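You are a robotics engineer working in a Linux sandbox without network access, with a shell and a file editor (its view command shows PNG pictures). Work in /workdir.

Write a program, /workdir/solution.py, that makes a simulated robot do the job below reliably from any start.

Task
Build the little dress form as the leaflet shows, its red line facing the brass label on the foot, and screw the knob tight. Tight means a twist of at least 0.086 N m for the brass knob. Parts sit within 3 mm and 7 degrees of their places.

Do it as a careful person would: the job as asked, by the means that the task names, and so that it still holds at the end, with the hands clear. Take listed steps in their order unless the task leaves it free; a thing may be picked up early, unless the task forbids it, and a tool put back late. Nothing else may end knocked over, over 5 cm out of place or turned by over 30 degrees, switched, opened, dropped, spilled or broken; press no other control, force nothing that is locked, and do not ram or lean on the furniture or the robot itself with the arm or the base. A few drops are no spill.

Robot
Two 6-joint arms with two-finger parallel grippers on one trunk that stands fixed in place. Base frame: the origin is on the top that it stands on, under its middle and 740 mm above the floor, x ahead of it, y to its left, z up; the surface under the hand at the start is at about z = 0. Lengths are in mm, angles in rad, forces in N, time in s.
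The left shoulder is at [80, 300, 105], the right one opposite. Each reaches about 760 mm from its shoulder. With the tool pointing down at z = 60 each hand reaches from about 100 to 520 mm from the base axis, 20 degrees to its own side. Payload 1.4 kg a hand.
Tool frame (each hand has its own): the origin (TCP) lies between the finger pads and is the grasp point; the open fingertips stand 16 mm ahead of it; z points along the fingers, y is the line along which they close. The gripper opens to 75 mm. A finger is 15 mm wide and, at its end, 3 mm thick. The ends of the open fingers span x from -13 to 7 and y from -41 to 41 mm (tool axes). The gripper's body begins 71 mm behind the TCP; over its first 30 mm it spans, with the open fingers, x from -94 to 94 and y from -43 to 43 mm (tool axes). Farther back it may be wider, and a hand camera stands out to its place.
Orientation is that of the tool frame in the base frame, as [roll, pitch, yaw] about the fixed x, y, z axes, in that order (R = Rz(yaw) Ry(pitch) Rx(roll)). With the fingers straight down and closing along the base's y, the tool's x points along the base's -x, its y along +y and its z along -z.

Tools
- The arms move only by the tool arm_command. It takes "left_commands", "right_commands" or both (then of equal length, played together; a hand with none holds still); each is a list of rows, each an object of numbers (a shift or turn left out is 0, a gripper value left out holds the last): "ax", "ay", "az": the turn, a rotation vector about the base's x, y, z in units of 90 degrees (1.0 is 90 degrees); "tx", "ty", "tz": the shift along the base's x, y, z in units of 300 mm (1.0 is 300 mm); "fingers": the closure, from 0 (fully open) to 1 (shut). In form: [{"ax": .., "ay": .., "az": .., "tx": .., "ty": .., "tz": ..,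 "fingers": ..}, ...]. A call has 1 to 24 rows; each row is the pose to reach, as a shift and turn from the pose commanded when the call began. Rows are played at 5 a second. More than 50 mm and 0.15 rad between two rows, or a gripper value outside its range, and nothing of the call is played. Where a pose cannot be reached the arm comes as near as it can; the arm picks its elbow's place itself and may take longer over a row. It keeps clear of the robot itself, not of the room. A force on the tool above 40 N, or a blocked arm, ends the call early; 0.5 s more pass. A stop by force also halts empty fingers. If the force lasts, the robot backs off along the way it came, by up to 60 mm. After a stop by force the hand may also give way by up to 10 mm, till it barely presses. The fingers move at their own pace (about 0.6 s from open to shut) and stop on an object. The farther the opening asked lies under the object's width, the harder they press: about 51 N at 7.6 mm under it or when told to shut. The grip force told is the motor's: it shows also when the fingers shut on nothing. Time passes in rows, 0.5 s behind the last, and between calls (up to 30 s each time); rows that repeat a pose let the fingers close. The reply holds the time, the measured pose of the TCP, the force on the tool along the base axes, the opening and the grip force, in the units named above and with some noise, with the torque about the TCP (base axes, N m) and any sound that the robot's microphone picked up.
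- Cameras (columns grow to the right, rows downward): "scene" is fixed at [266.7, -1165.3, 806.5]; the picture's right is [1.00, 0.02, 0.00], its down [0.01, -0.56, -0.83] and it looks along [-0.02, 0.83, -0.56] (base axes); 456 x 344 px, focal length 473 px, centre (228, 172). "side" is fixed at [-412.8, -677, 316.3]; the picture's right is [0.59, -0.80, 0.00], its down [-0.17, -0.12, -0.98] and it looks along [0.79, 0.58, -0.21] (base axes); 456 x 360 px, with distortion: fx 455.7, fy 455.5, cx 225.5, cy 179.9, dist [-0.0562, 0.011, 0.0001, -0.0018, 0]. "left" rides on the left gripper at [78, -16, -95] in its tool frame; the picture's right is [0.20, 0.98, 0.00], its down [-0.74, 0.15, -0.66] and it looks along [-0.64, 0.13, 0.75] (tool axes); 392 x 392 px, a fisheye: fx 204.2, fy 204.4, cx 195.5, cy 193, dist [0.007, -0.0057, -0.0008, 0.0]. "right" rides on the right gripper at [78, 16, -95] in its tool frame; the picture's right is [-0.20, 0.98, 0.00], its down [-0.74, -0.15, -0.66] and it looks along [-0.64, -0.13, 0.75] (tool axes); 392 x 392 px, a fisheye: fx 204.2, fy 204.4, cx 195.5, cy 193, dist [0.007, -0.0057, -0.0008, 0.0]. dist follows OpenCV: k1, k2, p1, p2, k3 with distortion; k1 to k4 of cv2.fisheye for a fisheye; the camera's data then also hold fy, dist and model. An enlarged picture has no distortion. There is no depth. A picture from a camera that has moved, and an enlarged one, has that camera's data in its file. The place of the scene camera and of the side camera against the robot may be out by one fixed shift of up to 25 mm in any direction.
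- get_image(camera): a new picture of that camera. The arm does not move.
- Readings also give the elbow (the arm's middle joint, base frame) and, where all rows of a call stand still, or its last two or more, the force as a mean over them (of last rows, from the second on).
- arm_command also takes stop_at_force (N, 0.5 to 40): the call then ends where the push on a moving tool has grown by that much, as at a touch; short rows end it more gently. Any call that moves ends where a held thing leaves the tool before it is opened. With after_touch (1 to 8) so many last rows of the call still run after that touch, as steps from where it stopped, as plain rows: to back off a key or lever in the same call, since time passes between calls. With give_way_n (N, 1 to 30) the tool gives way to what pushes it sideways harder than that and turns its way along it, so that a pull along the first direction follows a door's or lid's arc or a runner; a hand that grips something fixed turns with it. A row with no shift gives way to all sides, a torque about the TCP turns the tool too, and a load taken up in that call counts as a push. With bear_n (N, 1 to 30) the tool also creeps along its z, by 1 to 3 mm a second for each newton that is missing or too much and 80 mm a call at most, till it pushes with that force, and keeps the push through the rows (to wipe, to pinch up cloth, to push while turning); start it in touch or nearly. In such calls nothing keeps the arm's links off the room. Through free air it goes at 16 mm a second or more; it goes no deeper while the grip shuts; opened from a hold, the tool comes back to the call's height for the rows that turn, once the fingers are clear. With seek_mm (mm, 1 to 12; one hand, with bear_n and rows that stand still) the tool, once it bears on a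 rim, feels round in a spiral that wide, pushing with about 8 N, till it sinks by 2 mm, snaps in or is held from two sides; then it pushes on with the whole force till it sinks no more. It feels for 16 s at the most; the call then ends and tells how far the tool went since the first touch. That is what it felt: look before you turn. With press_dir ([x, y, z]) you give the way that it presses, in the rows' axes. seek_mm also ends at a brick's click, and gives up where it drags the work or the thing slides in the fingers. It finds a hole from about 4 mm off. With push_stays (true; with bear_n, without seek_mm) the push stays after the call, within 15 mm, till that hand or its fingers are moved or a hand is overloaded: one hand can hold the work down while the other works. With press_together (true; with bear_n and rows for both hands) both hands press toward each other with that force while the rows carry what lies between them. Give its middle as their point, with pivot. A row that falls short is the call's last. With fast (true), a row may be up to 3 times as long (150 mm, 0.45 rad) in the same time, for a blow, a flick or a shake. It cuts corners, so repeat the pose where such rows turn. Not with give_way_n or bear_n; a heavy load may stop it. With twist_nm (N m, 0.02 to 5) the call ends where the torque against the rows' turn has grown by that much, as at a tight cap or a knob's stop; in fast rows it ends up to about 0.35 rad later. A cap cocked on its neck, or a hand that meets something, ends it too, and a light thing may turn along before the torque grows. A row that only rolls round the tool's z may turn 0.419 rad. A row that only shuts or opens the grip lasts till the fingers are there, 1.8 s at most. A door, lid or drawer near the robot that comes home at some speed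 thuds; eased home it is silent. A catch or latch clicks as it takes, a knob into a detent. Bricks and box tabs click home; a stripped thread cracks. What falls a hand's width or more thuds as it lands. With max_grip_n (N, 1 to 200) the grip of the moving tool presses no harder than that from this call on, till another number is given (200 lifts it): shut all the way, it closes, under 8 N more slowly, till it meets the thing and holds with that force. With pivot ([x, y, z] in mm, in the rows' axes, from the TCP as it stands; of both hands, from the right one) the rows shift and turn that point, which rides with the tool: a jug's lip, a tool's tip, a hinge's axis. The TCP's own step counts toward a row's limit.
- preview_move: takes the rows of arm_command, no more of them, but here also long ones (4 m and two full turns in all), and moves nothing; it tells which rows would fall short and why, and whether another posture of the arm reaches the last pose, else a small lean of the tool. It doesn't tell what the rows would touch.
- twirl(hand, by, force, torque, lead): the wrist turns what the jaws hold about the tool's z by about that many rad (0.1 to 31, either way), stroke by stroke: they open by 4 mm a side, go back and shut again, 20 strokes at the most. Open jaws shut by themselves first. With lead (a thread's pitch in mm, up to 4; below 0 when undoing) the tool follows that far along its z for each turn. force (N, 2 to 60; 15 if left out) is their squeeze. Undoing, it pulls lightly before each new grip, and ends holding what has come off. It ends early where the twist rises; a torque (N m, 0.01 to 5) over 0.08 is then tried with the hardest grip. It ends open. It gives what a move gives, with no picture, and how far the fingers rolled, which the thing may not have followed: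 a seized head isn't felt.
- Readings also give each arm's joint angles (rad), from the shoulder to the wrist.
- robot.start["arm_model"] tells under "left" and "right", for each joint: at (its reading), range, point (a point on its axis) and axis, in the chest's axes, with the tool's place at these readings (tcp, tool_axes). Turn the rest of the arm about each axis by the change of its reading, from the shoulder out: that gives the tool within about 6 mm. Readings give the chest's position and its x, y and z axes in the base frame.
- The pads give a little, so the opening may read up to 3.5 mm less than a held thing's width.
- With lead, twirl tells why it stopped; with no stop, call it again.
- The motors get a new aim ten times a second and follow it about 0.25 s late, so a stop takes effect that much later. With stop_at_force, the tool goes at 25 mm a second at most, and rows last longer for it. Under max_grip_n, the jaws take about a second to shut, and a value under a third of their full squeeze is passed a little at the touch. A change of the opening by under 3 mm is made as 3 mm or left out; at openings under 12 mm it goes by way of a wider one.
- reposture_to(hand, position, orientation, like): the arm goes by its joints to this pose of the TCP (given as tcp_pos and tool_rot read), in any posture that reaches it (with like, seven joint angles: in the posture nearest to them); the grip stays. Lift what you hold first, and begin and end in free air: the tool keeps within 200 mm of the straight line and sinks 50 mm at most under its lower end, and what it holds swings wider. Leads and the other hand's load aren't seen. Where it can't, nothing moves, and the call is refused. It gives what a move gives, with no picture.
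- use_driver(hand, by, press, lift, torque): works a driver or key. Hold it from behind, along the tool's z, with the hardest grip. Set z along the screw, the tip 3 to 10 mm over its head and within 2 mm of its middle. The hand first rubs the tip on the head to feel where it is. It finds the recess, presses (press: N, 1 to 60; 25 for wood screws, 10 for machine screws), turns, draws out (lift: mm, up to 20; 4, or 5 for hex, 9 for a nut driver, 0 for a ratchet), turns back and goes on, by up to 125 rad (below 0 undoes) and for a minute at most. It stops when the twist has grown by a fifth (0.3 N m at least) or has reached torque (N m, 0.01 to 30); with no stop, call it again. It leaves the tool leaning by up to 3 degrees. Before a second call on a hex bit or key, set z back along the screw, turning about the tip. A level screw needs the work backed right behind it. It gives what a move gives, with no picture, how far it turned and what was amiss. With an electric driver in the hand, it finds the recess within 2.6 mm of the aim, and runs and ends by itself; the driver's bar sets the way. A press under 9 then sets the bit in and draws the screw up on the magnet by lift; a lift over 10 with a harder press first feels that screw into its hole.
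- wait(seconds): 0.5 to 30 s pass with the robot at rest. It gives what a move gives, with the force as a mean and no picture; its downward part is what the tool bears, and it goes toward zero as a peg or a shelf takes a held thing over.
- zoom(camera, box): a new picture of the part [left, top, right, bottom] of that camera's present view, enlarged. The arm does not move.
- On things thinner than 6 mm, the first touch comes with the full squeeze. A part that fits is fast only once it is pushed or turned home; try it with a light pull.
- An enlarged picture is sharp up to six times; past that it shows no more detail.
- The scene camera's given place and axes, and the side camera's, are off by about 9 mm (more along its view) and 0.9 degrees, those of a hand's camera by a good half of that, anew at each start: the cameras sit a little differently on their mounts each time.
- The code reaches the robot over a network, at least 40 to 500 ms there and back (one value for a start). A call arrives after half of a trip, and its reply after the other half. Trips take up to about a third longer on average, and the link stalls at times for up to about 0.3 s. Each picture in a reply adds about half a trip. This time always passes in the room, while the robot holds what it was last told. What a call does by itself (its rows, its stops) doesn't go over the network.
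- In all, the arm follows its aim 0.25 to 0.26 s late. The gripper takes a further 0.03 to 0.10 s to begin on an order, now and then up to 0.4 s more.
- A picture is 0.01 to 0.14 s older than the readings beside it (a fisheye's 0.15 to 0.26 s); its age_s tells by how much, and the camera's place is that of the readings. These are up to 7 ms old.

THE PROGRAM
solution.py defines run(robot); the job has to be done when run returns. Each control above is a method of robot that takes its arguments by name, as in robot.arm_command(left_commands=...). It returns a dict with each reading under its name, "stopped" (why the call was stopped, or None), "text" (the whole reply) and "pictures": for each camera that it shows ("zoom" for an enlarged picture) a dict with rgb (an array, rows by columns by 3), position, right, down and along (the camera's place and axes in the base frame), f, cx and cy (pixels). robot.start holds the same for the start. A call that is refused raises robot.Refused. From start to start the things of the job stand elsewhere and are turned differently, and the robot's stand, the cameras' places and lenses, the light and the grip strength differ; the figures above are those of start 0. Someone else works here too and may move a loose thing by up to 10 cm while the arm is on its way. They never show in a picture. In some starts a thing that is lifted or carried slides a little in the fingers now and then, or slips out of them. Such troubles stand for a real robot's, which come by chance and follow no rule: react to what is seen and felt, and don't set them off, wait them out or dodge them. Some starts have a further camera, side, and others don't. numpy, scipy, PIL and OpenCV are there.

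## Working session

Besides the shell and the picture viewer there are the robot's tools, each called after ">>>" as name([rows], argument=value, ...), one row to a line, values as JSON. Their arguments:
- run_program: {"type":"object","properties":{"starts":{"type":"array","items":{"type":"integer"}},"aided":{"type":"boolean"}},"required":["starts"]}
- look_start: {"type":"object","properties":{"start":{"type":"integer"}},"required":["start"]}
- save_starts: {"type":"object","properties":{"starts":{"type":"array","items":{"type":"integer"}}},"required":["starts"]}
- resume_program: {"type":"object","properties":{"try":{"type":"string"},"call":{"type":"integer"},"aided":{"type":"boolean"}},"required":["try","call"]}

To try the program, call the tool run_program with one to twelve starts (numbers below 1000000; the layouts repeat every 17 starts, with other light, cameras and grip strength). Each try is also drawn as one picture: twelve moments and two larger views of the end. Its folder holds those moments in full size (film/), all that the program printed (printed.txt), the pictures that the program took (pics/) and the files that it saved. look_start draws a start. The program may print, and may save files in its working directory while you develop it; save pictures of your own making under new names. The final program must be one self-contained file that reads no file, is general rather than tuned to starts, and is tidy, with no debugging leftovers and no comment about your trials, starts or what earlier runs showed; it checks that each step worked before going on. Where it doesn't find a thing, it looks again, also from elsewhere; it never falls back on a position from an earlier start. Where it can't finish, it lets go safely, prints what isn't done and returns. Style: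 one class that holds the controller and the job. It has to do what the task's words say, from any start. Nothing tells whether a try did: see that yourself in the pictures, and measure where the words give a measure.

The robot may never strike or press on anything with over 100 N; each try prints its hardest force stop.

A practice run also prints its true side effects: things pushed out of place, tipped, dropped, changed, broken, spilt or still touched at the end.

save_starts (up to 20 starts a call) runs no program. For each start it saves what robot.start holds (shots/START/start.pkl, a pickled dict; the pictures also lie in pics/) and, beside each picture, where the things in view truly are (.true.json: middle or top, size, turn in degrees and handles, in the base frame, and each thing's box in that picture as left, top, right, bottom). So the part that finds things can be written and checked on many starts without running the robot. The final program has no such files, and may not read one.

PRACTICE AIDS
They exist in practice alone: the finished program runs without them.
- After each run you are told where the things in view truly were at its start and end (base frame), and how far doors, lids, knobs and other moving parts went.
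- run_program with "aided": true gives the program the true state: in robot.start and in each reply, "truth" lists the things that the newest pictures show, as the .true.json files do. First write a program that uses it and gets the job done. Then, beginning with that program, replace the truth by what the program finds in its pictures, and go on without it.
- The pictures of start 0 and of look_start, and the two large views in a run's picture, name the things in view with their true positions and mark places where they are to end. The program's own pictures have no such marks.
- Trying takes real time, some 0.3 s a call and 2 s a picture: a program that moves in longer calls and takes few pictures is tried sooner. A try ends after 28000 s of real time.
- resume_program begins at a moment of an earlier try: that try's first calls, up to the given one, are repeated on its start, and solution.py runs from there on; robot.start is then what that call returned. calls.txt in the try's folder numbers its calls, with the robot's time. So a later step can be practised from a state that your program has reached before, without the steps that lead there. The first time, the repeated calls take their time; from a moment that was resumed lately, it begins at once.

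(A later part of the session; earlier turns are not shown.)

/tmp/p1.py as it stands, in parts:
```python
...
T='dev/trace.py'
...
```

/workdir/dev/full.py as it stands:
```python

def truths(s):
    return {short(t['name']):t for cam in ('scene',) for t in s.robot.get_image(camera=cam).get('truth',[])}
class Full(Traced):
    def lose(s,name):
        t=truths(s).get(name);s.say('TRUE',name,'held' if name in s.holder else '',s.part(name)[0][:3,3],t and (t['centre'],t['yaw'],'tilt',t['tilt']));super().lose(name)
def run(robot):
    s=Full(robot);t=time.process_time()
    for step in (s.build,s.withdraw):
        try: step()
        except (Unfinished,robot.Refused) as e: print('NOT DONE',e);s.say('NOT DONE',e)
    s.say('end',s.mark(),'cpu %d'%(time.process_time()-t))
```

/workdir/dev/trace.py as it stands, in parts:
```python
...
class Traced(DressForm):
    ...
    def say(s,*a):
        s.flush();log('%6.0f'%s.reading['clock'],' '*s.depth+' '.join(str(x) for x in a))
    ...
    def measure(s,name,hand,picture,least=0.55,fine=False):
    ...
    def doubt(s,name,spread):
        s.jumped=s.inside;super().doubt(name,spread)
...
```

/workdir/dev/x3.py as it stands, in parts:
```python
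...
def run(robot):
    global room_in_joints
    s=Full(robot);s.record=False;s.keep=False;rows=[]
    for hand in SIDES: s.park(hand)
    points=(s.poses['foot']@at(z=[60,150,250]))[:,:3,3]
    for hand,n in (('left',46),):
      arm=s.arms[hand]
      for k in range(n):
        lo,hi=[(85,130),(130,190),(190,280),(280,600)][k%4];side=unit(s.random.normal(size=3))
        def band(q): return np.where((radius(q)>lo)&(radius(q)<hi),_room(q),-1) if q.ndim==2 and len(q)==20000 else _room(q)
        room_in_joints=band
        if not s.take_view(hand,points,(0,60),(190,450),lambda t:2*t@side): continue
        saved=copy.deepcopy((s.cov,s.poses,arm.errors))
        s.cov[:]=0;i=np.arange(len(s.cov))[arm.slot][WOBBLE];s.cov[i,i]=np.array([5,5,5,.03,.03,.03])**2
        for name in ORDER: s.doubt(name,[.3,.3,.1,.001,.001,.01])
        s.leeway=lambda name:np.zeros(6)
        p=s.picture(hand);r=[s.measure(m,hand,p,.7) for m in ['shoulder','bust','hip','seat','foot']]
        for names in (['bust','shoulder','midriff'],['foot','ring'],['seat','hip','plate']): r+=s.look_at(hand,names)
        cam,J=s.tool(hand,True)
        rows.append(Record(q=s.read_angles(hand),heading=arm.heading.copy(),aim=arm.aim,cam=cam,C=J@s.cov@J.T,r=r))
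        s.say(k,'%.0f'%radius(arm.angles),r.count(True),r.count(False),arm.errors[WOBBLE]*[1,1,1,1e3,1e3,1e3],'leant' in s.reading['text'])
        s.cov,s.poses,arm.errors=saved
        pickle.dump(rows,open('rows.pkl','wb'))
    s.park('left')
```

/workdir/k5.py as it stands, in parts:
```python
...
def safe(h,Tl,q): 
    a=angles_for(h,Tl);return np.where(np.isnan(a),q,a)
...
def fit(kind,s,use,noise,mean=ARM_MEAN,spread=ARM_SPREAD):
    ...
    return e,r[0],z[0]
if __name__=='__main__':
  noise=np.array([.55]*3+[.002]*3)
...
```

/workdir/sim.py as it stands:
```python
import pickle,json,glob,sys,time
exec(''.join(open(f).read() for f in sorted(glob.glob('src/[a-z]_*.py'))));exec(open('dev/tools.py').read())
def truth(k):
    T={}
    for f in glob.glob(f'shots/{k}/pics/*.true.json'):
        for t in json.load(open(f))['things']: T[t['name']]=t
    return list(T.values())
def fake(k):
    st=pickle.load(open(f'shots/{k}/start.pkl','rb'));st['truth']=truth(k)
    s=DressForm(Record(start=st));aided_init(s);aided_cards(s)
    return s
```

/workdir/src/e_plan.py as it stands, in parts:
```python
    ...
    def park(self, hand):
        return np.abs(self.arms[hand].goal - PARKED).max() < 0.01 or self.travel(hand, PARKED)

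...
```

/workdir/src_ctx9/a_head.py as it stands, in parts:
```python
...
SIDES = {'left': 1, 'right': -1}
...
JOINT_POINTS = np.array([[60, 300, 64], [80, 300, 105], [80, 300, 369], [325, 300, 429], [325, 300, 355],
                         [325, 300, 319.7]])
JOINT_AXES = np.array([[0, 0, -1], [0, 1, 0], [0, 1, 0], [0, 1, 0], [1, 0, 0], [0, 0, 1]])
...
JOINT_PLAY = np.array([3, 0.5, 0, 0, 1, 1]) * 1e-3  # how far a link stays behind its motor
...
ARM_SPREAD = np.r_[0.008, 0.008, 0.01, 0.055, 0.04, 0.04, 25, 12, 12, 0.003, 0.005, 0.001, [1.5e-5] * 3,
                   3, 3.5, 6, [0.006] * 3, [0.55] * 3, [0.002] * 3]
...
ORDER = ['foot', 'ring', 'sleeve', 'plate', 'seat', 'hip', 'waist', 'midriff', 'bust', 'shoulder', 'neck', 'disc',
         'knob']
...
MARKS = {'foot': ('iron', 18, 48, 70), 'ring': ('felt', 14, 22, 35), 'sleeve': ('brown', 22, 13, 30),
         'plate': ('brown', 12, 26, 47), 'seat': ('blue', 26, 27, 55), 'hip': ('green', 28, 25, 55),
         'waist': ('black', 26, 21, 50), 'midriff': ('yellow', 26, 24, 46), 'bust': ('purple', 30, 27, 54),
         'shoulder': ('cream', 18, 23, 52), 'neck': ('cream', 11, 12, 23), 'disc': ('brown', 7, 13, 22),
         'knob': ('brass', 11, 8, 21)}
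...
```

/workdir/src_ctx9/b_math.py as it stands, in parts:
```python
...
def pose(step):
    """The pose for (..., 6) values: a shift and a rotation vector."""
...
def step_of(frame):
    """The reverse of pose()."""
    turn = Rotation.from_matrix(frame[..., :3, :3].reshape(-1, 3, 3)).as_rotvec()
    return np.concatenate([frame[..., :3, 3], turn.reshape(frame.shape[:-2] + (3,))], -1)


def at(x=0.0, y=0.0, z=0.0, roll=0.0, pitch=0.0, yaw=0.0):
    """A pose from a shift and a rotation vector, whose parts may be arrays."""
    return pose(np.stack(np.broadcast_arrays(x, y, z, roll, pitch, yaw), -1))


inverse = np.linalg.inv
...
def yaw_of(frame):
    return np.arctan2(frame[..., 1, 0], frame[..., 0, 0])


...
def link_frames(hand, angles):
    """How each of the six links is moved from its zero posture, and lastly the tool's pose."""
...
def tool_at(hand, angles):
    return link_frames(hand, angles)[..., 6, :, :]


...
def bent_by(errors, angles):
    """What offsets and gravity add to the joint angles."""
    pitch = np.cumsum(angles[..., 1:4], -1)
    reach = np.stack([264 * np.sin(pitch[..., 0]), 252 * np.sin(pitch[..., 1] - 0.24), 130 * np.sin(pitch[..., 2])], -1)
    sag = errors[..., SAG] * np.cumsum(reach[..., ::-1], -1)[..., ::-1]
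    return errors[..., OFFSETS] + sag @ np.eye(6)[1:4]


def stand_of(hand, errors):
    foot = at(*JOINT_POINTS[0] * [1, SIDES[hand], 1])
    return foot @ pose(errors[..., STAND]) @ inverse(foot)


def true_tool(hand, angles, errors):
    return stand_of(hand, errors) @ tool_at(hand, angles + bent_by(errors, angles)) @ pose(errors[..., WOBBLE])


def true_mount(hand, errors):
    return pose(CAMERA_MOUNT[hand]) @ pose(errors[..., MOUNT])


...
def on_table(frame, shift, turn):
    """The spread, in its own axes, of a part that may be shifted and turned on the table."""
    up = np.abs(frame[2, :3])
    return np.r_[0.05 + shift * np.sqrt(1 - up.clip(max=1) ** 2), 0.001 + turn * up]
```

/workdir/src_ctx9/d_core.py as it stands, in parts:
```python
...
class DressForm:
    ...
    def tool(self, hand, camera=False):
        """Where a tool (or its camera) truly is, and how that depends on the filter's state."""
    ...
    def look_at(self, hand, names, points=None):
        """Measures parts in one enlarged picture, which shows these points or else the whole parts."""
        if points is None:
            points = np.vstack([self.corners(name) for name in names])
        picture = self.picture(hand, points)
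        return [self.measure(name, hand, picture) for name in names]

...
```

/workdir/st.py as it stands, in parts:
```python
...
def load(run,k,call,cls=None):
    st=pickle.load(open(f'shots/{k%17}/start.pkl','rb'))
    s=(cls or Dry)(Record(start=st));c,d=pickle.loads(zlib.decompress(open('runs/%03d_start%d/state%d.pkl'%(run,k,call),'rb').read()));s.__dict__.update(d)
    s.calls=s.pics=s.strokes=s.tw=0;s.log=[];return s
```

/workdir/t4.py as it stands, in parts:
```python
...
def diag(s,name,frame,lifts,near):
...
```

```bash
cd /workdir && ./lg 52 54 'plan' | head -2; python - <<'E'
import re
t=open('dev/x3.py').read()
t=t.replace("""    points=(s.poses['foot']@at(z=[60,150,250]))[:,:3,3]
""","""    T=truths(s);names=[n for n in ORDER if n in T and n!='knob' and n in s.poses]
    for n in names:
        P=np.vstack([x.points for x in s.shapes[n]]);f=s.poses[n];y=yaw_of(f)
        new=at(*T[n]['centre'][:2],yaw=y)@at(y=-(P[:,1].min()+P[:,1].max())/2);s.say(n,(new-f)[:3,3]);s.poses[n]=new
""").replace("(('left',46),)","(('left',64),('right',32))").replace("        room_in_joints=band\n","        room_in_joints=band;points=np.array([[s.random.uniform(250,450),s.random.uniform(-50,250),10]])\n")
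t=t.replace("(0,60),(190,450)","(25,85),(190,380)").replace("for name in ORDER: s.doubt(name,[.3,.3,.1,.001,.001,.01])","for name in names: s.doubt(name,on_table(s.poses[name],.35,.015))")
t=t.replace("r=[s.measure(m,hand,p,.7) for m in ['shoulder','bust','hip','seat','foot']]","eye=s.tool(hand,True)[0][:3,3];near=sorted(names,key=lambda n:np.linalg.norm(s.poses[n][:3,3]-eye)/MARKS[n][3]);r=[s.measure(m,hand,p,.7) for m in near]")
t=t.replace("for names in (['bust','shoulder','midriff'],['foot','ring'],['seat','hip','plate']): r+=s.look_at(hand,names)","for m in [m for m,x in zip(near,r) if x][:4]: r+=s.look_at(hand,[m])")
t=t.replace("Record(q=","Record(h=hand,q=").replace("    s.park('left')","      s.park(hand)")
open('dev/x3.py','w').write(t)
E
c=$(./lg 52 54 'plan' | head -1 | grep -o '#[0-9]*' | tr -d '#'); echo $c; ./mkr 52 54 $c dev/tools.py dev/trace.py dev/full.py dev/x3.py
```

```text
    85 plan ring #54 [486.81  76.75   0.  ] right tilt 33 w 54 score 1.00 stack False
   258 plan sleeve #169 [464.88 205.46   0.01] left tilt 27 w 32 score 0.97 stack False
54
```

>>> resume_program(try="052_start54", call=54, aided=true)

```text
start 54: the program ran to its end; ended at 919 s after 642 calls; force stops 0; side effects: none; picture: runs/057_start54/film.png
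truly, at the start (base frame, mm): iron foot middle [221.0, 195.0, 42.0], turned -150.0 degrees; felt ring middle [489.0, 79.0, 9.0], turned -88.0 degrees; turned sleeve middle [468.0, 207.0, 18.0], turned 9.0 degrees; oval plate middle [223.0, 24.0, 11.0], turned 8.0 degrees; seat section middle [257.0, 469.0, 18.0], turned 86.0 degrees; hip section middle [421.0, -103.0, 19.0], turned -77.0 degrees; waist section middle [398.0, 93.0, 18.0], turned -102.0 degrees; midriff section middle [161.0, -173.0, 18.0], turned -85.0 degrees; bust section middle [379.0, 211.0, 20.0], turned -117.0 degrees; shoulder section middle [280.0, -279.0, 36.0], turned 5.0 degrees; neck section middle [552.0, 155.0, 9.0], turned 63.0 degrees; neck disc middle [305.0, 336.0, 5.0], turned -30.0 degrees; brass knob middle [308.0, 18.0, 11.0], turned 32.0 degrees; leaflet middle [665.0, 429.0, 133.0], turned -90.0 degrees; figure card middle [652.0, -71.0, 120.0], turned -96.0 degrees
truly, at the end (base frame, mm): iron foot middle [221.0, 195.0, 42.0], turned -150.0 degrees; felt ring middle [489.0, 79.0, 9.0], turned -88.0 degrees; turned sleeve middle [468.0, 207.0, 18.0], turned 9.0 degrees; oval plate middle [223.0, 24.0, 11.0], turned 8.0 degrees; seat section middle [257.0, 469.0, 18.0], turned 86.0 degrees; hip section middle [421.0, -103.0, 19.0], turned -77.0 degrees; waist section middle [398.0, 93.0, 18.0], turned -102.0 degrees; midriff section middle [161.0, -173.0, 18.0], turned -85.0 degrees; bust section middle [379.0, 211.0, 20.0], turned -117.0 degrees; shoulder section middle [280.0, -279.0, 36.0], turned 5.0 degrees; neck section middle [552.0, 155.0, 9.0], turned 63.0 degrees; neck disc middle [305.0, 336.0, 5.0], turned -30.0 degrees; brass knob middle [308.0, 18.0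, 11.0], turned 32.0 degrees
```

```bash
cd /workdir && grep -v -E '^ *p[0-9]|FAILED|arrive' runs/057_start54/log.txt | cut -c8-90 | head -70
```

```text
foot [ 4.98  1.79 -0.04]
ring [ 2.19  2.25 -0.  ]
sleeve [ 1.78  1.15 -0.  ]
plate [4.36 4.36 0.04]
seat [ 6.65  0.45 -0.01]
hip [ 2.67  3.37 -0.  ]
waist [ 3.29  2.88 -0.  ]
midriff [2.24 5.54 0.  ]
bust [3.32 1.25 0.  ]
shoulder [ 2.15  5.51 -0.  ]
neck [3.07 1.21 0.01]
disc [5.12 1.11 0.02]
0 117 10 1 [-0.51 -2.36  7.18 -4.29 -4.15  6.04] False
1 180 14 0 [ 1.16  4.23  5.25  1.36 -2.7   0.14] False
2 259 9 0 [ 3.45  0.26  2.15 -2.34 -7.8  -5.41] False
3 459 10 0 [-3.13  1.84  4.7  -2.25 -0.49  9.36] False
4 114 11 1 [  4.91  -1.18   1.48 -16.55  -4.82  -2.39] False
5 184 12 0 [-2.64  4.04  8.36 -6.23  3.86 -0.97] False
6 270 9 5 [ 6.5   7.75  8.2  -1.47  2.2  15.04] False
7 381 11 0 [-1.25 -1.4   5.72 -6.7   2.07  9.33] False
8 128 13 0 [ 2.55 -1.32  6.82 -3.1  -3.83  2.71] False
9 147 10 2 [-4.38  2.62  7.5  -2.36  5.11 -1.5 ] False
10 236 12 0 [-2.82  2.61  6.41 -4.59  6.91  3.57] False
11 342 10 0 [-2.12 -4.05  3.1  -9.09 -4.47  5.63] False
12 125 11 1 [-7.75  0.35  6.24  0.23  2.93 -7.01] False
13 176 12 0 [-5.94  5.32  4.53 -2.54  2.47 -0.63] False
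14 210 4 6 [  0.32  -4.03   1.5  -67.46  51.93 -28.62] False
15 281 13 0 [ 2.1   4.37  7.51 -4.49 -7.73  1.37] False
16 109 11 0 [  4.77   0.18   2.37 -15.15  -9.43  -3.85] False
17 170 8 0 [  4.96  -0.25  -1.22  -5.47 -10.81  -7.87] False
18 257 9 0 [-3.92  0.26  6.71 -6.16  2.05  2.81] False
19 282 14 0 [-0.51  2.52  5.53 -9.5  -0.18 -1.6 ] False
20 117 13 1 [-7.55  1.54  5.72 26.3   4.94  2.41] False
21 171 10 1 [ 3.65 -2.89  2.17 -1.92 -0.29 -0.52] False
22 262 10 0 [  2.49  -4.21   3.31   3.22 -12.24   6.01] False
23 342 14 0 [-1.41  4.09  2.15  3.04  3.57  0.05] False
24 120 13 0 [ 2.14 -0.59  4.45 -4.79 -0.56  5.62] False
25 189 13 1 [-0.11  4.74  3.67 -1.83  6.4  -3.78] False
26 218 9 0 [ 4.75 -2.41  0.68  0.36 -9.52 -5.32] False
27 388 12 1 [ 3.2   2.23  4.46  6.39  0.26 -9.4 ] False
28 122 10 0 [  4.48   1.08   0.96 -10.77 -21.62  -7.91] False
29 148 9 2 [ 5.44 -2.75  4.79  6.9  -3.58 -6.5 ] False
30 251 9 0 [ 4.38 -3.48  2.11  1.87 -6.33 -5.8 ] False
31 363 10 1 [-1.96 -0.91  6.24 -1.88  2.73  7.12] False
32 127 13 0 [  4.21   0.49   3.62 -10.    -9.03  -2.33] False
33 189 13 1 [ 2.88  0.34  4.76  0.45 -3.67 -2.09] False
34 208 11 1 [-5.85  2.37  6.16 -1.73  6.5   5.41] False
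35 387 10 0 [ 0.66  2.73 -0.03  5.71  1.5  -2.16] False
36 89 13 0 [ -5.14   6.58   4.13   9.8  -12.85 -20.14] False
37 185 12 2 [ 1.94  1.99  6.64 -0.15 -0.7  -0.98] False
38 272 12 0 [-3.93 -1.05  6.85 -3.57 -0.17  6.44] False
39 385 11 0 [ -2.61  -3.11   3.45 -11.53  -3.65   6.09] False
40 116 12 0 [-3.22  0.87  8.41 10.62 -0.11 -4.62] False
41 189 14 1 [ 3.69  0.86  4.65  2.05 -7.67  1.73] False
42 274 11 1 [-1.74 -3.01  4.61 -9.44 -3.05  5.42] False
43 394 12 0 [-2.86 -3.55  4.12 -9.75  3.45  8.78] False
44 116 12 0 [-6.28 -1.53  3.15  4.18 11.49 -7.93] False
45 180 11 1 [-5.08  4.88  5.24 -3.27  4.83 -3.53] False
46 246 9 0 [ 3.87  2.75  1.15  3.57 -5.52 -2.84] False
47 467 10 1 [-2.16 -1.88  5.42 -4.67 -0.56  9.78] False
48 107 14 0 [ 1.86  2.13  5.61 -7.26 -9.7   4.6 ] False
49 188 8 0 [ 5.57 -1.39  1.59  1.   -7.4  -9.12] False
50 213 12 0 [ 4.89  1.93  4.63  5.71 -7.15 -7.35] False
51 282 12 1 [-1.56  3.64  3.65  0.86  1.77 -1.93] False
52 129 6 2 [-0.11 -2.12  3.43  5.09 14.45 22.07] False
53 183 9 0 [ 5.78  0.26  2.11 -1.63 -8.38 -7.29] False
54 276 8 1 [ 3.99  0.85  0.7   4.13 -4.87 -4.09] False
55 337 11 0 [ 0.35  2.77  5.42  5.61  3.53 -4.37] False
56 115 13 0 [  3.55   3.17   5.51  -4.02 -16.55 -11.46] False
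57 182 11 1 [-2.16  1.85  9.31  0.2   2.95  1.26] False
```

```bash
cd /workdir && cat > k6.py <<'E'
exec(open('k5.py').read().replace("__name__=='__main__'","0"))
rows=pickle.load(open(sys.argv[1]+'/rows.pkl','rb'))
def radius(q):
    c=np.cumsum(q[...,1:4],-1);return 20+264*np.sin(c[...,0])+252*np.sin(c[...,1]-.24)+74*np.sin(c[...,2])
def mk(h):
    R=[r for r in rows if r.h==h and r.r.count(True)>=7 and r.r.count(False)<3]
    return Record(h=h,q=np.array([r.q for r in R]),qc=np.array([r.aim for r in R]),cam=np.array([r.cam for r in R]),C=np.array([r.C for r in R]))
noise=np.array([.55]*3+[.002]*3)
if __name__=='__main__':
 for h in SIDES:
  s=mk(h);rad=radius(s.q);print(h,len(rad),np.sqrt(np.median([np.diag(c) for c in s.C],0))*[1,1,1,1e3,1e3,1e3])
  for kind in('H1','H2','H3'):
    e,r,z=fit(kind,s,np.ones(len(rad)),noise);print(kind,e[:21]*np.where(ARM_SPREAD[:21]>1,1,np.where(ARM_SPREAD[:21]<1e-4,1e6,1e3)))
    for lo,hi in((0,130),(130,190),(190,280),(280,600)):
        m=(rad>lo)&(rad<hi);print('    ',lo,m.sum(),1.48*np.median(abs(r[m]),0)*[1,1,1,1e3,1e3,1e3],'%.1f'%np.median((z[m]**2).sum(1)))
E
python k6.py runs/057_start54
```

```text
left 61 [0.41 0.4  0.32 1.31 1.24 1.01]
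H1 [  -3.65   -7.29    9.79 -106.93    1.64   22.91  -24.27   -0.84    0.08    4.62  -14.04    0.06   32.98  -19.16   40.4    -2.19   -0.12   -3.13    1.68   -0.75    0.14]
     0 15 [0.57 1.67 1.08 7.3  5.94 8.79] 30.4
     130 16 [0.69 0.87 0.97 2.49 2.25 3.71] 8.2
     190 14 [0.67 0.5  0.91 2.71 2.14 4.53] 5.5
     280 16 [0.64 0.66 0.56 1.6  1.95 1.69] 3.0
H2 [  -3.     -6.11    8.45 -105.57    4.6    21.14  -23.06   -0.54    0.33    2.18  -21.74    0.04   47.66   -7.09   40.23   -2.33   -0.53   -2.9     1.63   -2.19   -0.97]
     0 15 [1.06 2.72 1.58 4.98 3.33 5.81] 26.7
     130 16 [0.83 0.84 0.95 2.89 4.61 4.08] 10.5
     190 14 [0.69 0.69 0.86 3.11 2.84 2.67] 4.8
     280 16 [0.68 1.07 0.38 2.42 2.74 1.16] 5.9
H3 [  -3.85   -6.73   10.33 -106.48    4.33   21.35  -23.2    -0.78    0.93    2.44  -20.81    0.06   46.71  -10.93   41.6    -2.29   -0.42   -2.96    1.51   -2.03   -0.86]
     0 15 [0.88 2.7  1.52 4.36 5.36 6.6 ] 27.0
     130 16 [0.81 0.99 1.01 2.47 4.75 4.26] 10.2
     190 14 [0.8  0.81 0.91 2.94 2.35 3.19] 4.7
     280 16 [0.63 0.98 0.64 2.34 2.14 1.2 ] 6.6
right 27 [0.49 0.47 0.36 1.4  1.33 0.97]
H1 [ -2.79  -3.69   2.51  26.32 -18.02 -64.9    5.91   0.36  -2.28  -2.12 -14.28  -0.05  24.65  -1.88  30.32  -6.86   1.78  -3.2   -4.91 -10.06  -6.17]
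     0 5 [1.4  0.33 0.76 1.53 2.77 3.49] 3.6
     130 6 [0.65 0.81 0.35 1.18 2.16 2.09] 3.3
     190 8 [0.6  0.29 0.36 1.74 1.44 2.06] 1.7
     280 8 [0.45 0.17 0.86 2.47 2.52 2.47] 3.6
H2 [ -3.01  -3.94   2.6   26.35 -17.84 -64.94   5.95   0.37  -2.21  -2.25 -14.38  -0.05  24.82  -1.71  31.63  -6.85   1.75  -3.18  -5.02 -10.03  -6.15]
     0 5 [1.37 0.33 0.67 1.71 2.47 3.37] 3.3
     130 6 [0.62 0.79 0.34 1.08 2.32 2.13] 3.0
     190 8 [0.61 0.31 0.34 1.54 1.23 2.08] 1.8
     280 8 [0.44 0.17 0.95 2.54 2.76 2.29] 3.7
H3 [ -2.7   -3.47   2.54  26.5  -17.86 -65.03   5.98   0.33  -2.33  -2.05 -14.84  -0.04  24.77  -1.72  29.84  -6.84   1.75  -3.18  -4.93  -9.96  -6.1 ]
     0 5 [1.34 0.3  0.73 1.92 1.93 3.56] 3.7
     130 6 [0.62 0.79 0.35 1.2  2.21 2.37] 3.2
     190 8 [0.63 0.27 0.35 1.78 1.48 2.  ] 1.7
     280 8 [0.43 0.18 0.89 2.53 2.59 2.27] 3.6
```

```bash
cd /workdir && cat > k7.py <<'E'
exec(open('k6.py').read().replace("\nif __name__=='__main__'","\nif 0"))
def jac(h,q):
    F=link_frames(h,q);side=SIDES[h];P=(F[...,:6,:3,:3]@(JOINT_POINTS*[1,side,1])[...,None])[...,0]+F[...,:6,:3,3];A=(F[...,:6,:3,:3]@(JOINT_AXES*[side,1,side])[...,None])[...,0]
    return np.concatenate([np.cross(A,F[...,6:,:3,3]-P),A],-1).swapaxes(-1,-2)
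def lin(h,q,c,damp=0):
    J=jac(h,q)*np.array([1e-3]*3+[1]*3)[:,None];b=np.concatenate([c*1e-3+0*q[...,:3],0*q[...,:3]],-1)[...,None]
    return (J.swapaxes(-1,-2)@np.linalg.solve(J@J.swapaxes(-1,-2)+damp**2*np.eye(6),b))[...,0]
def model(kind,s,e):
    h=s.h;e=e[...,None,:];q=s.q+0*e[...,:6];qc=s.qc+0*q;c=e[...,6:9];e2=e.copy();e2[...,6:9]=0;sh=lambda c:at(*np.moveaxis(c,-1,0))
    q=q-JOINT_PLAY*np.tanh((qc-q)/.004);k,lam=kind
    if k=='mix': t=sh((1-lam)*c)@true_tool(h,safe(h,sh(lam*c)@tool_at(h,q),q),e2)
    if k=='L1': t=true_tool(h,q+lin(h,q,c,lam),e2)
    if k=='L2':
        p=q
        for _ in range(8): p=q+lin(h,p,c,lam)
        t=true_tool(h,p,e2)
    if k=='L3':
        p=q
        for _ in range(8): p=q+lin(h,p+e[...,:6],c,lam)
        t=true_tool(h,p,e2)
    return t@true_mount(h,e)
if __name__=='__main__':
  s=mk('left');rad=radius(s.q)
  for kind in[('mix',.5),('mix',1.5),('L1',0),('L1',.02),('L2',0),('L2',.02),('L2',.05),('L3',0),('L3',.02)]:
    e,r,z=fit(kind,s,np.ones(len(rad)),noise)
    print(kind,[round(np.median((z[(rad>lo)&(rad<hi)]**2).sum(1)),1) for lo,hi in((0,130),(130,190),(190,280),(280,600))],e[6:9],e[12:15]*1e6)
E
python k7.py runs/057_start54 | sed 's/np.float64//g'
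```

```text
('mix', 0.5) [(24.2), (8.6), (5.9), (3.8)] [-23.82  -0.88   0.47] [ 39.73 -15.89  41.24]
('mix', 1.5) [(35.3), (10.8), (5.7), (8.1)] [-22.37  -0.67   1.4 ] [52.54 -6.29 42.56]
('L1', 0) [(17.1), (7.7), (3.9), (3.7)] [-24.54  -1.49   1.93] [32.98 -6.58 42.28]
('L1', 0.02) [(17.7), (8.0), (4.5), (3.3)] [-25.57  -1.38   2.14] [31.96 -2.46 38.65]
('L2', 0) [(49.8), (12.1), (9.2), (12.0)] [-20.96  -0.59  -0.04] [ 58.65 -19.05  37.98]
('L2', 0.02) [(36.6), (13.5), (10.4), (12.7)] [-21.88  -0.39  -0.03] [ 57.7  -17.34  36.57]
('L2', 0.05) [(26.0), (18.2), (11.6), (12.4)] [-25.62  -0.03   0.  ] [52.57 -8.96 27.41]
('L3', 0) [(49.5), (9.9), (8.5), (6.5)] [-22.33  -0.36  -0.51] [ 47.31 -16.53  32.57]
('L3', 0.02) [(40.0), (10.7), (9.3), (6.6)] [-23.24  -0.19  -0.38] [ 45.94 -15.91  31.95]
```

```bash
cd /workdir && cat > k8.py <<'E'
exec(open('k7.py').read().replace("\nif __name__=='__main__'","\nif 0"))
def model(kind,s,e):
    h=s.h;e=e[...,None,:];q=s.q+0*e[...,:6];qc=s.qc+0*q;c=e[...,6:9];e2=e.copy();e2[...,6:9]=0;sh=lambda c:at(*np.moveaxis(c,-1,0))
    q=q-JOINT_PLAY*np.tanh((qc-q)/.004);al,lam=kind
    ex=safe(h,sh(c)@tool_at(h,q),q);t0=tool_at(h,ex);extra=inverse(t0)@tool_at(h,q+lin(h,q,c))
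    t=sh((1-lam)*c)@true_tool(h,safe(h,sh(lam*c)@tool_at(h,q),q),e2)@pose(al*step_of(extra))
    return t@true_mount(h,e)
if __name__=='__main__':
  s=mk('left');rad=radius(s.q)
  for kind in[(a,l) for a in (0,.5,1,1.5,2) for l in (0,.5,1,1.5)]:
    e,r,z=fit(kind,s,np.ones(len(rad)),noise)
    print(kind,np.array([np.median((z[(rad>lo)&(rad<hi)]**2).sum(1)) for lo,hi in((0,130),(130,190),(190,280),(280,600))]),'%.1f'%np.log1p((z**2).sum(1)/15).sum(),e[6:9],e[12:15]*1e6)
E
python k8.py runs/057_start54
```

```text
(0, 0) [30.35  8.18  5.53  3.04] 35.2 [-24.27  -0.84   0.08] [ 32.98 -19.16  40.4 ]
(0, 0.5) [24.25  8.58  5.91  3.8 ] 34.4 [-23.82  -0.88   0.47] [ 39.73 -15.89  41.24]
(0, 1) [26.91 10.47  4.81  6.73] 37.5 [-23.19  -0.8    0.9 ] [ 46.68 -11.21  42.16]
(0, 1.5) [35.31 10.81  5.68  8.12] 44.5 [-22.37  -0.67   1.4 ] [52.54 -6.29 42.56]
(0.5, 0) [28.2   7.95  3.83  2.94] 33.0 [-24.86  -1.2    0.61] [ 26.27 -16.91  41.49]
(0.5, 0.5) [21.51  7.58  4.64  2.71] 29.8 [-24.57  -1.22   1.04] [ 32.78 -13.14  42.25]
(0.5, 1) [23.8   8.72  4.1   5.38] 31.9 [-23.98  -1.07   1.5 ] [40.37 -8.49 43.58]
(0.5, 1.5) [30.53  9.88  4.79  7.21] 39.2 [-23.12  -0.83   2.02] [47.3  -4.07 44.65]
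(1, 0) [29.4   8.13  3.93  3.06] 35.6 [-24.84  -1.68   0.97] [ 22.72 -19.03  43.51]
(1, 0.5) [21.49  8.    3.28  2.81] 28.6 [-24.81  -1.61   1.53] [ 26.76 -13.27  42.64]
(1, 1) [18.63  8.04  3.83  4.09] 27.8 [-24.52  -1.38   2.09] [33.62 -7.13 43.94]
(1, 1.5) [31.62  8.79  4.48  6.47] 34.5 [-23.77  -1.04   2.67] [41.07 -2.64 45.91]
(1.5, 0) [30.2  10.01  5.75  3.68] 42.0 [-24.74  -2.2    1.18] [ 22.11 -24.21  46.57]
(1.5, 0.5) [23.75  8.98  4.2   2.77] 33.4 [-24.79  -2.11   1.81] [ 24.06 -18.39  44.08]
(1.5, 1) [15.63  8.91  4.08  3.01] 29.3 [-24.54  -1.74   2.45] [ 28.18 -10.43  42.36]
(1.5, 1.5) [26.26  8.77  5.43  4.59] 32.9 [-24.01  -1.24   3.14] [34.38 -4.48 44.46]
(2, 0) [34.61 14.65  8.57  4.6 ] 49.7 [-24.4   -2.65   1.31] [ 22.56 -28.08  47.79]
(2, 0.5) [25.71 11.08  5.04  3.78] 40.6 [-24.58  -2.52   2.  ] [ 22.46 -23.16  44.75]
(2, 1) [23.06  9.71  4.56  3.13] 35.0 [-24.48  -2.1    2.74] [ 24.6  -15.42  41.4 ]
(2, 1.5) [23.57 10.38  5.54  3.62] 35.9 [-24.05  -1.48   3.42] [28.63 -8.34 41.81]
```

```bash
cd /workdir && cat > k9.py <<'E'
exec(open('k7.py').read().replace("\nif __name__=='__main__'","\nif 0"))
def lin6(h,q,b,damp=0,w=1):
    S=np.array([1e-3]*3+[w]*3);J=jac(h,q)*S[:,None]
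    return (J.swapaxes(-1,-2)@np.linalg.solve(J@J.swapaxes(-1,-2)+damp**2*np.eye(6),(b*S)[...,None]))[...,0]
def model(kind,s,e):
    h=s.h;e=e[...,None,:];q=s.q+0*e[...,:6];qc=s.qc+0*q
    q=q-JOINT_PLAY*np.tanh((qc-q)/.004);rot,where,damp,sagat=kind
    if rot==9: return true_tool(h,q,e)@true_mount(h,e)
    arm=tool_at(h,q)[...,:3,3]-JOINT_POINTS[0]*[1,SIDES[h],1];w=e[...,9:12]*rot+0*arm
    b=np.concatenate([e[...,6:9]+np.cross(w,arm),w],-1);e2=e.copy();e2[...,6:9]=0;e2[...,9:12]*=1-rot
    d=lin6(h,q+where*e[...,:6],b,damp)
    return stand_of(h,e2)@tool_at(h,q+d+bent_by(e,q+sagat*d))@true_mount(h,e)
if __name__=='__main__':
  s=mk('left');rad=radius(s.q)
  for kind in[(r,w,d,g) for r in (0,1) for w in (0,1) for d in(0,.01,.03) for g in (1,)]+[(0,0,0,0),(1,0,0,0)]:
    e,r,z=fit(kind,s,np.ones(len(rad)),noise)
    print(kind,np.array([np.median((z[(rad>lo)&(rad<hi)]**2).sum(1)) for lo,hi in((0,130),(130,190),(190,280),(280,600))]),'%.1f'%np.log1p((z**2).sum(1)/15).sum(),e[6:9],e[9:12]*1e3,e[12:15]*1e6)
E
python k9.py runs/057_start54
```

```text
(0, 0, 0, 1) [17.07  7.72  3.85  3.67] 27.1 [-24.54  -1.49   1.93] [  5.09 -18.3    0.1 ] [32.98 -6.58 42.28]
(0, 0, 0.01, 1) [17.05  7.81  4.1   3.62] 26.9 [-24.81  -1.46   1.99] [  5.02 -18.33   0.1 ] [32.69 -5.48 41.37]
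(0, 0, 0.03, 1) [17.76  8.36  5.31  4.93] 29.7 [-26.65  -1.27   2.37] [  4.7  -18.56   0.1 ] [31.36  1.21 34.79]
(0, 1, 0, 1) [25.47  7.99  3.7   2.85] 33.7 [-24.63  -1.67   1.08] [  7.53 -12.27   0.08] [ 22.07 -32.49  44.24]
(0, 1, 0.01, 1) [25.96  7.9   3.57  2.99] 33.8 [-24.89  -1.63   1.14] [  7.49 -12.32   0.08] [ 21.72 -31.46  43.51]
(0, 1, 0.03, 1) [28.    8.02  3.68  5.03] 36.4 [-26.76  -1.4    1.63] [  7.07 -12.5    0.08] [ 20.4  -24.29  38.7 ]
(1, 0, 0, 1) [14.79  6.78  3.88  3.65] 26.5 [-24.36  -1.37   1.88] [  6.58 -19.76   0.09] [29.95 -4.44 36.27]
(1, 0, 0.01, 1) [13.22  6.84  3.91  3.59] 26.3 [-24.63  -1.36   1.94] [  6.52 -19.82   0.08] [29.74 -3.29 35.4 ]
(1, 0, 0.03, 1) [14.21  8.8   4.9   5.47] 29.2 [-26.72  -1.23   2.37] [  6.06 -20.34   0.15] [28.25  4.74 28.67]
(1, 1, 0, 1) [21.59  8.1   4.94  3.27] 34.4 [-24.53  -2.02   1.05] [  8.73 -12.3    0.12] [ 21.68 -37.58  43.97]
(1, 1, 0.01, 1) [21.35  7.83  4.79  3.45] 34.5 [-24.77  -2.     1.12] [  8.72 -12.34   0.13] [ 21.33 -36.58  43.32]
(1, 1, 0.03, 1) [29.18  8.03  4.09  5.57] 37.5 [-26.69  -1.88   1.67] [  8.35 -12.53   0.25] [ 19.89 -28.29  38.54]
(0, 0, 0, 0) [16.79  7.57  3.75  3.56] 27.0 [-24.49  -1.48   1.83] [  5.19 -18.31   0.09] [ 32.23 -11.81  45.41]
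(1, 0, 0, 0) [14.49  6.94  3.77  3.59] 26.5 [-24.3   -1.37   1.77] [  6.71 -19.78   0.09] [29.2  -9.26 38.54]
```

```bash
cd /workdir && cat t15.py | head -60; python - <<'E'
import json,glob,numpy as np
o=[]
for k in range(17):
    T={}
    for f in glob.glob(f'shots/{k}/pics/*.true.json')+glob.glob(f'shots/{k}/*.true.json'):
        d=json.load(open(f));d=d if isinstance(d,list) else d.get('things',d)
        for t in d: T[t['name']]=np.array(t.get('centre',t.get('middle')))
    f=[v for n,v in T.items() if 'foot' in n][0]
    o.append(sorted((int(np.hypot(*(v-f)[:2])),n.split()[-1 if 'section' not in n else 0]) for n,v in T.items())[1:3]);print(k,f[:2],o[-1])
E
```

```text
import sys
exec(open('sim.py').read())
class Dry(DressForm):
    def send(s,hand,aims,fingers=None,**o):
        arm=s.arms[hand];arm.aim=aims[-1];arm.angles=aims[-1]-np.where(arm.heading>0,arm.lag[1],arm.lag[0]);s.calls+=1
        if 'twist_nm' in o:
            s.strokes+=1;s.reading[hand+'_wrist_torque']=[0,0,0.3*(s.strokes>5)]
        return True
    def regain(s,hand): a=s.arms[hand];a.aim=a.goal=a.angles
    def press(s,hand,direction,rows,force):
        a=s.arms[hand];d=min(rows*3,6 if rows==2 and force==2 else 99)
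        n=[n for n in s.holder if s.holder[n]==hand]
        if n and direction is not DOWN: d=min(d,(inverse(s.seat(n[0])[0])@s.part(n[0])[0])[2,3]+.1)
        if rows==2 and force==2: d=5
        if direction is DOWN: d=7.9
        q=s.angles_to(hand,at(*d*direction)@s.tool(hand)[0]);a.angles=a.goal=a.aim=q;return d
    def picture(s,hand,points=None): s.pics+=1
    def measure(s,*a,**k): return True
    def review(s,*a): return True
    def close_on(s,hand,name,width): s.reading[hand+'_finger_gap']=width-2;s.reading[hand+'_finger_force']=30;s.hold(name,hand);return True
    def close_on_felt(s,hand): return s.close_on(hand,50)
    def set_jaws(s,hand,gap,force=200): s.reading[hand+'_finger_gap']=max(gap,20 if force<100 else 0);return True
    def plan(s,name):
        p=super().plan(name);s.log.append('%s%s:%.2f'%(name[:3],'' if p is None else p.hand[0]+{'stack':'','table':'>','hand':'H'}[p.way],p.score if p else 0));return p
    def move(s,hand,goal,pace=40.):
        r=super().move(hand,goal,pace)
        if not r and room_in_joints(goal)>.01: s.log.append('noroute-'+sys._getframe(1).f_code.co_name)
        return r
    def watch_from_aside(s,*a,**k):
        r=super().watch_from_aside(*a,**k)
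        if len(r)<2: s.log.append('NOWATCH')
        else:
            u,v=[s.tool(h,True)[0][:3,3]-a[1] for h in r];s.log.append('(%d %d %d)'%(np.linalg.norm(v),np.arcsin(unit(v)[2])/DEG,np.arccos(unit(u[:2])@unit(v[:2]))/DEG))
        return r
    def inspect(s,hand): super().inspect(hand);s.tw+=1;return np.ones((7,2))*.5,np.full(7,0.2 if s.tw==1 else 0)
for k in map(int,sys.argv[1:]) if __name__=='__main__' else ():
    st=pickle.load(open(f'shots/{k}/start.pkl','rb'));st['truth']=truth(k)
    s=Dry(Record(start=st));aided_init(s);aided_cards(s);s.wall=680;s.calls=s.pics=s.strokes=s.tw=0;s.log=[];t=time.time()
    for f in (s.build,s.withdraw):
        try: f()
        except Unfinished as e: s.log.append('NOT DONE '+str(e))
    print(k,s.calls,s.pics,'%ds'%(time.time()-t),' '.join(s.log),flush=True)
0 [ 349. -125.] [(138, 'sleeve'), (172, 'hip')]
1 [261.  35.] [(149, 'sleeve'), (161, 'shoulder')]
2 [324. 233.] [(127, 'disc'), (145, 'waist')]
3 [221. 195.] [(158, 'bust'), (164, 'disc')]
4 [407.  90.] [(182, 'bust'), (185, 'neck')]
5 [440. -38.] [(164, 'neck'), (185, 'midriff')]
6 [185. 157.] [(157, 'neck'), (159, 'disc')]
7 [379.  25.] [(140, 'ring'), (157, 'knob')]
8 [401.   4.] [(154, 'hip'), (194, 'bust')]
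9 [ 318. -103.] [(119, 'sleeve'), (137, 'disc')]
10 [134. 128.] [(129, 'disc'), (143, 'sleeve')]
11 [325. -13.] [(110, 'disc'), (156, 'shoulder')]
12 [184. -38.] [(147, 'shoulder'), (172, 'plate')]
13 [298. 233.] [(105, 'neck'), (128, 'disc')]
14 [392. 109.] [(125, 'neck'), (146, 'sleeve')]
15 [274. 119.] [(126, 'neck'), (135, 'hip')]
16 [377. 244.] [(125, 'bust'), (132, 'disc')]
```

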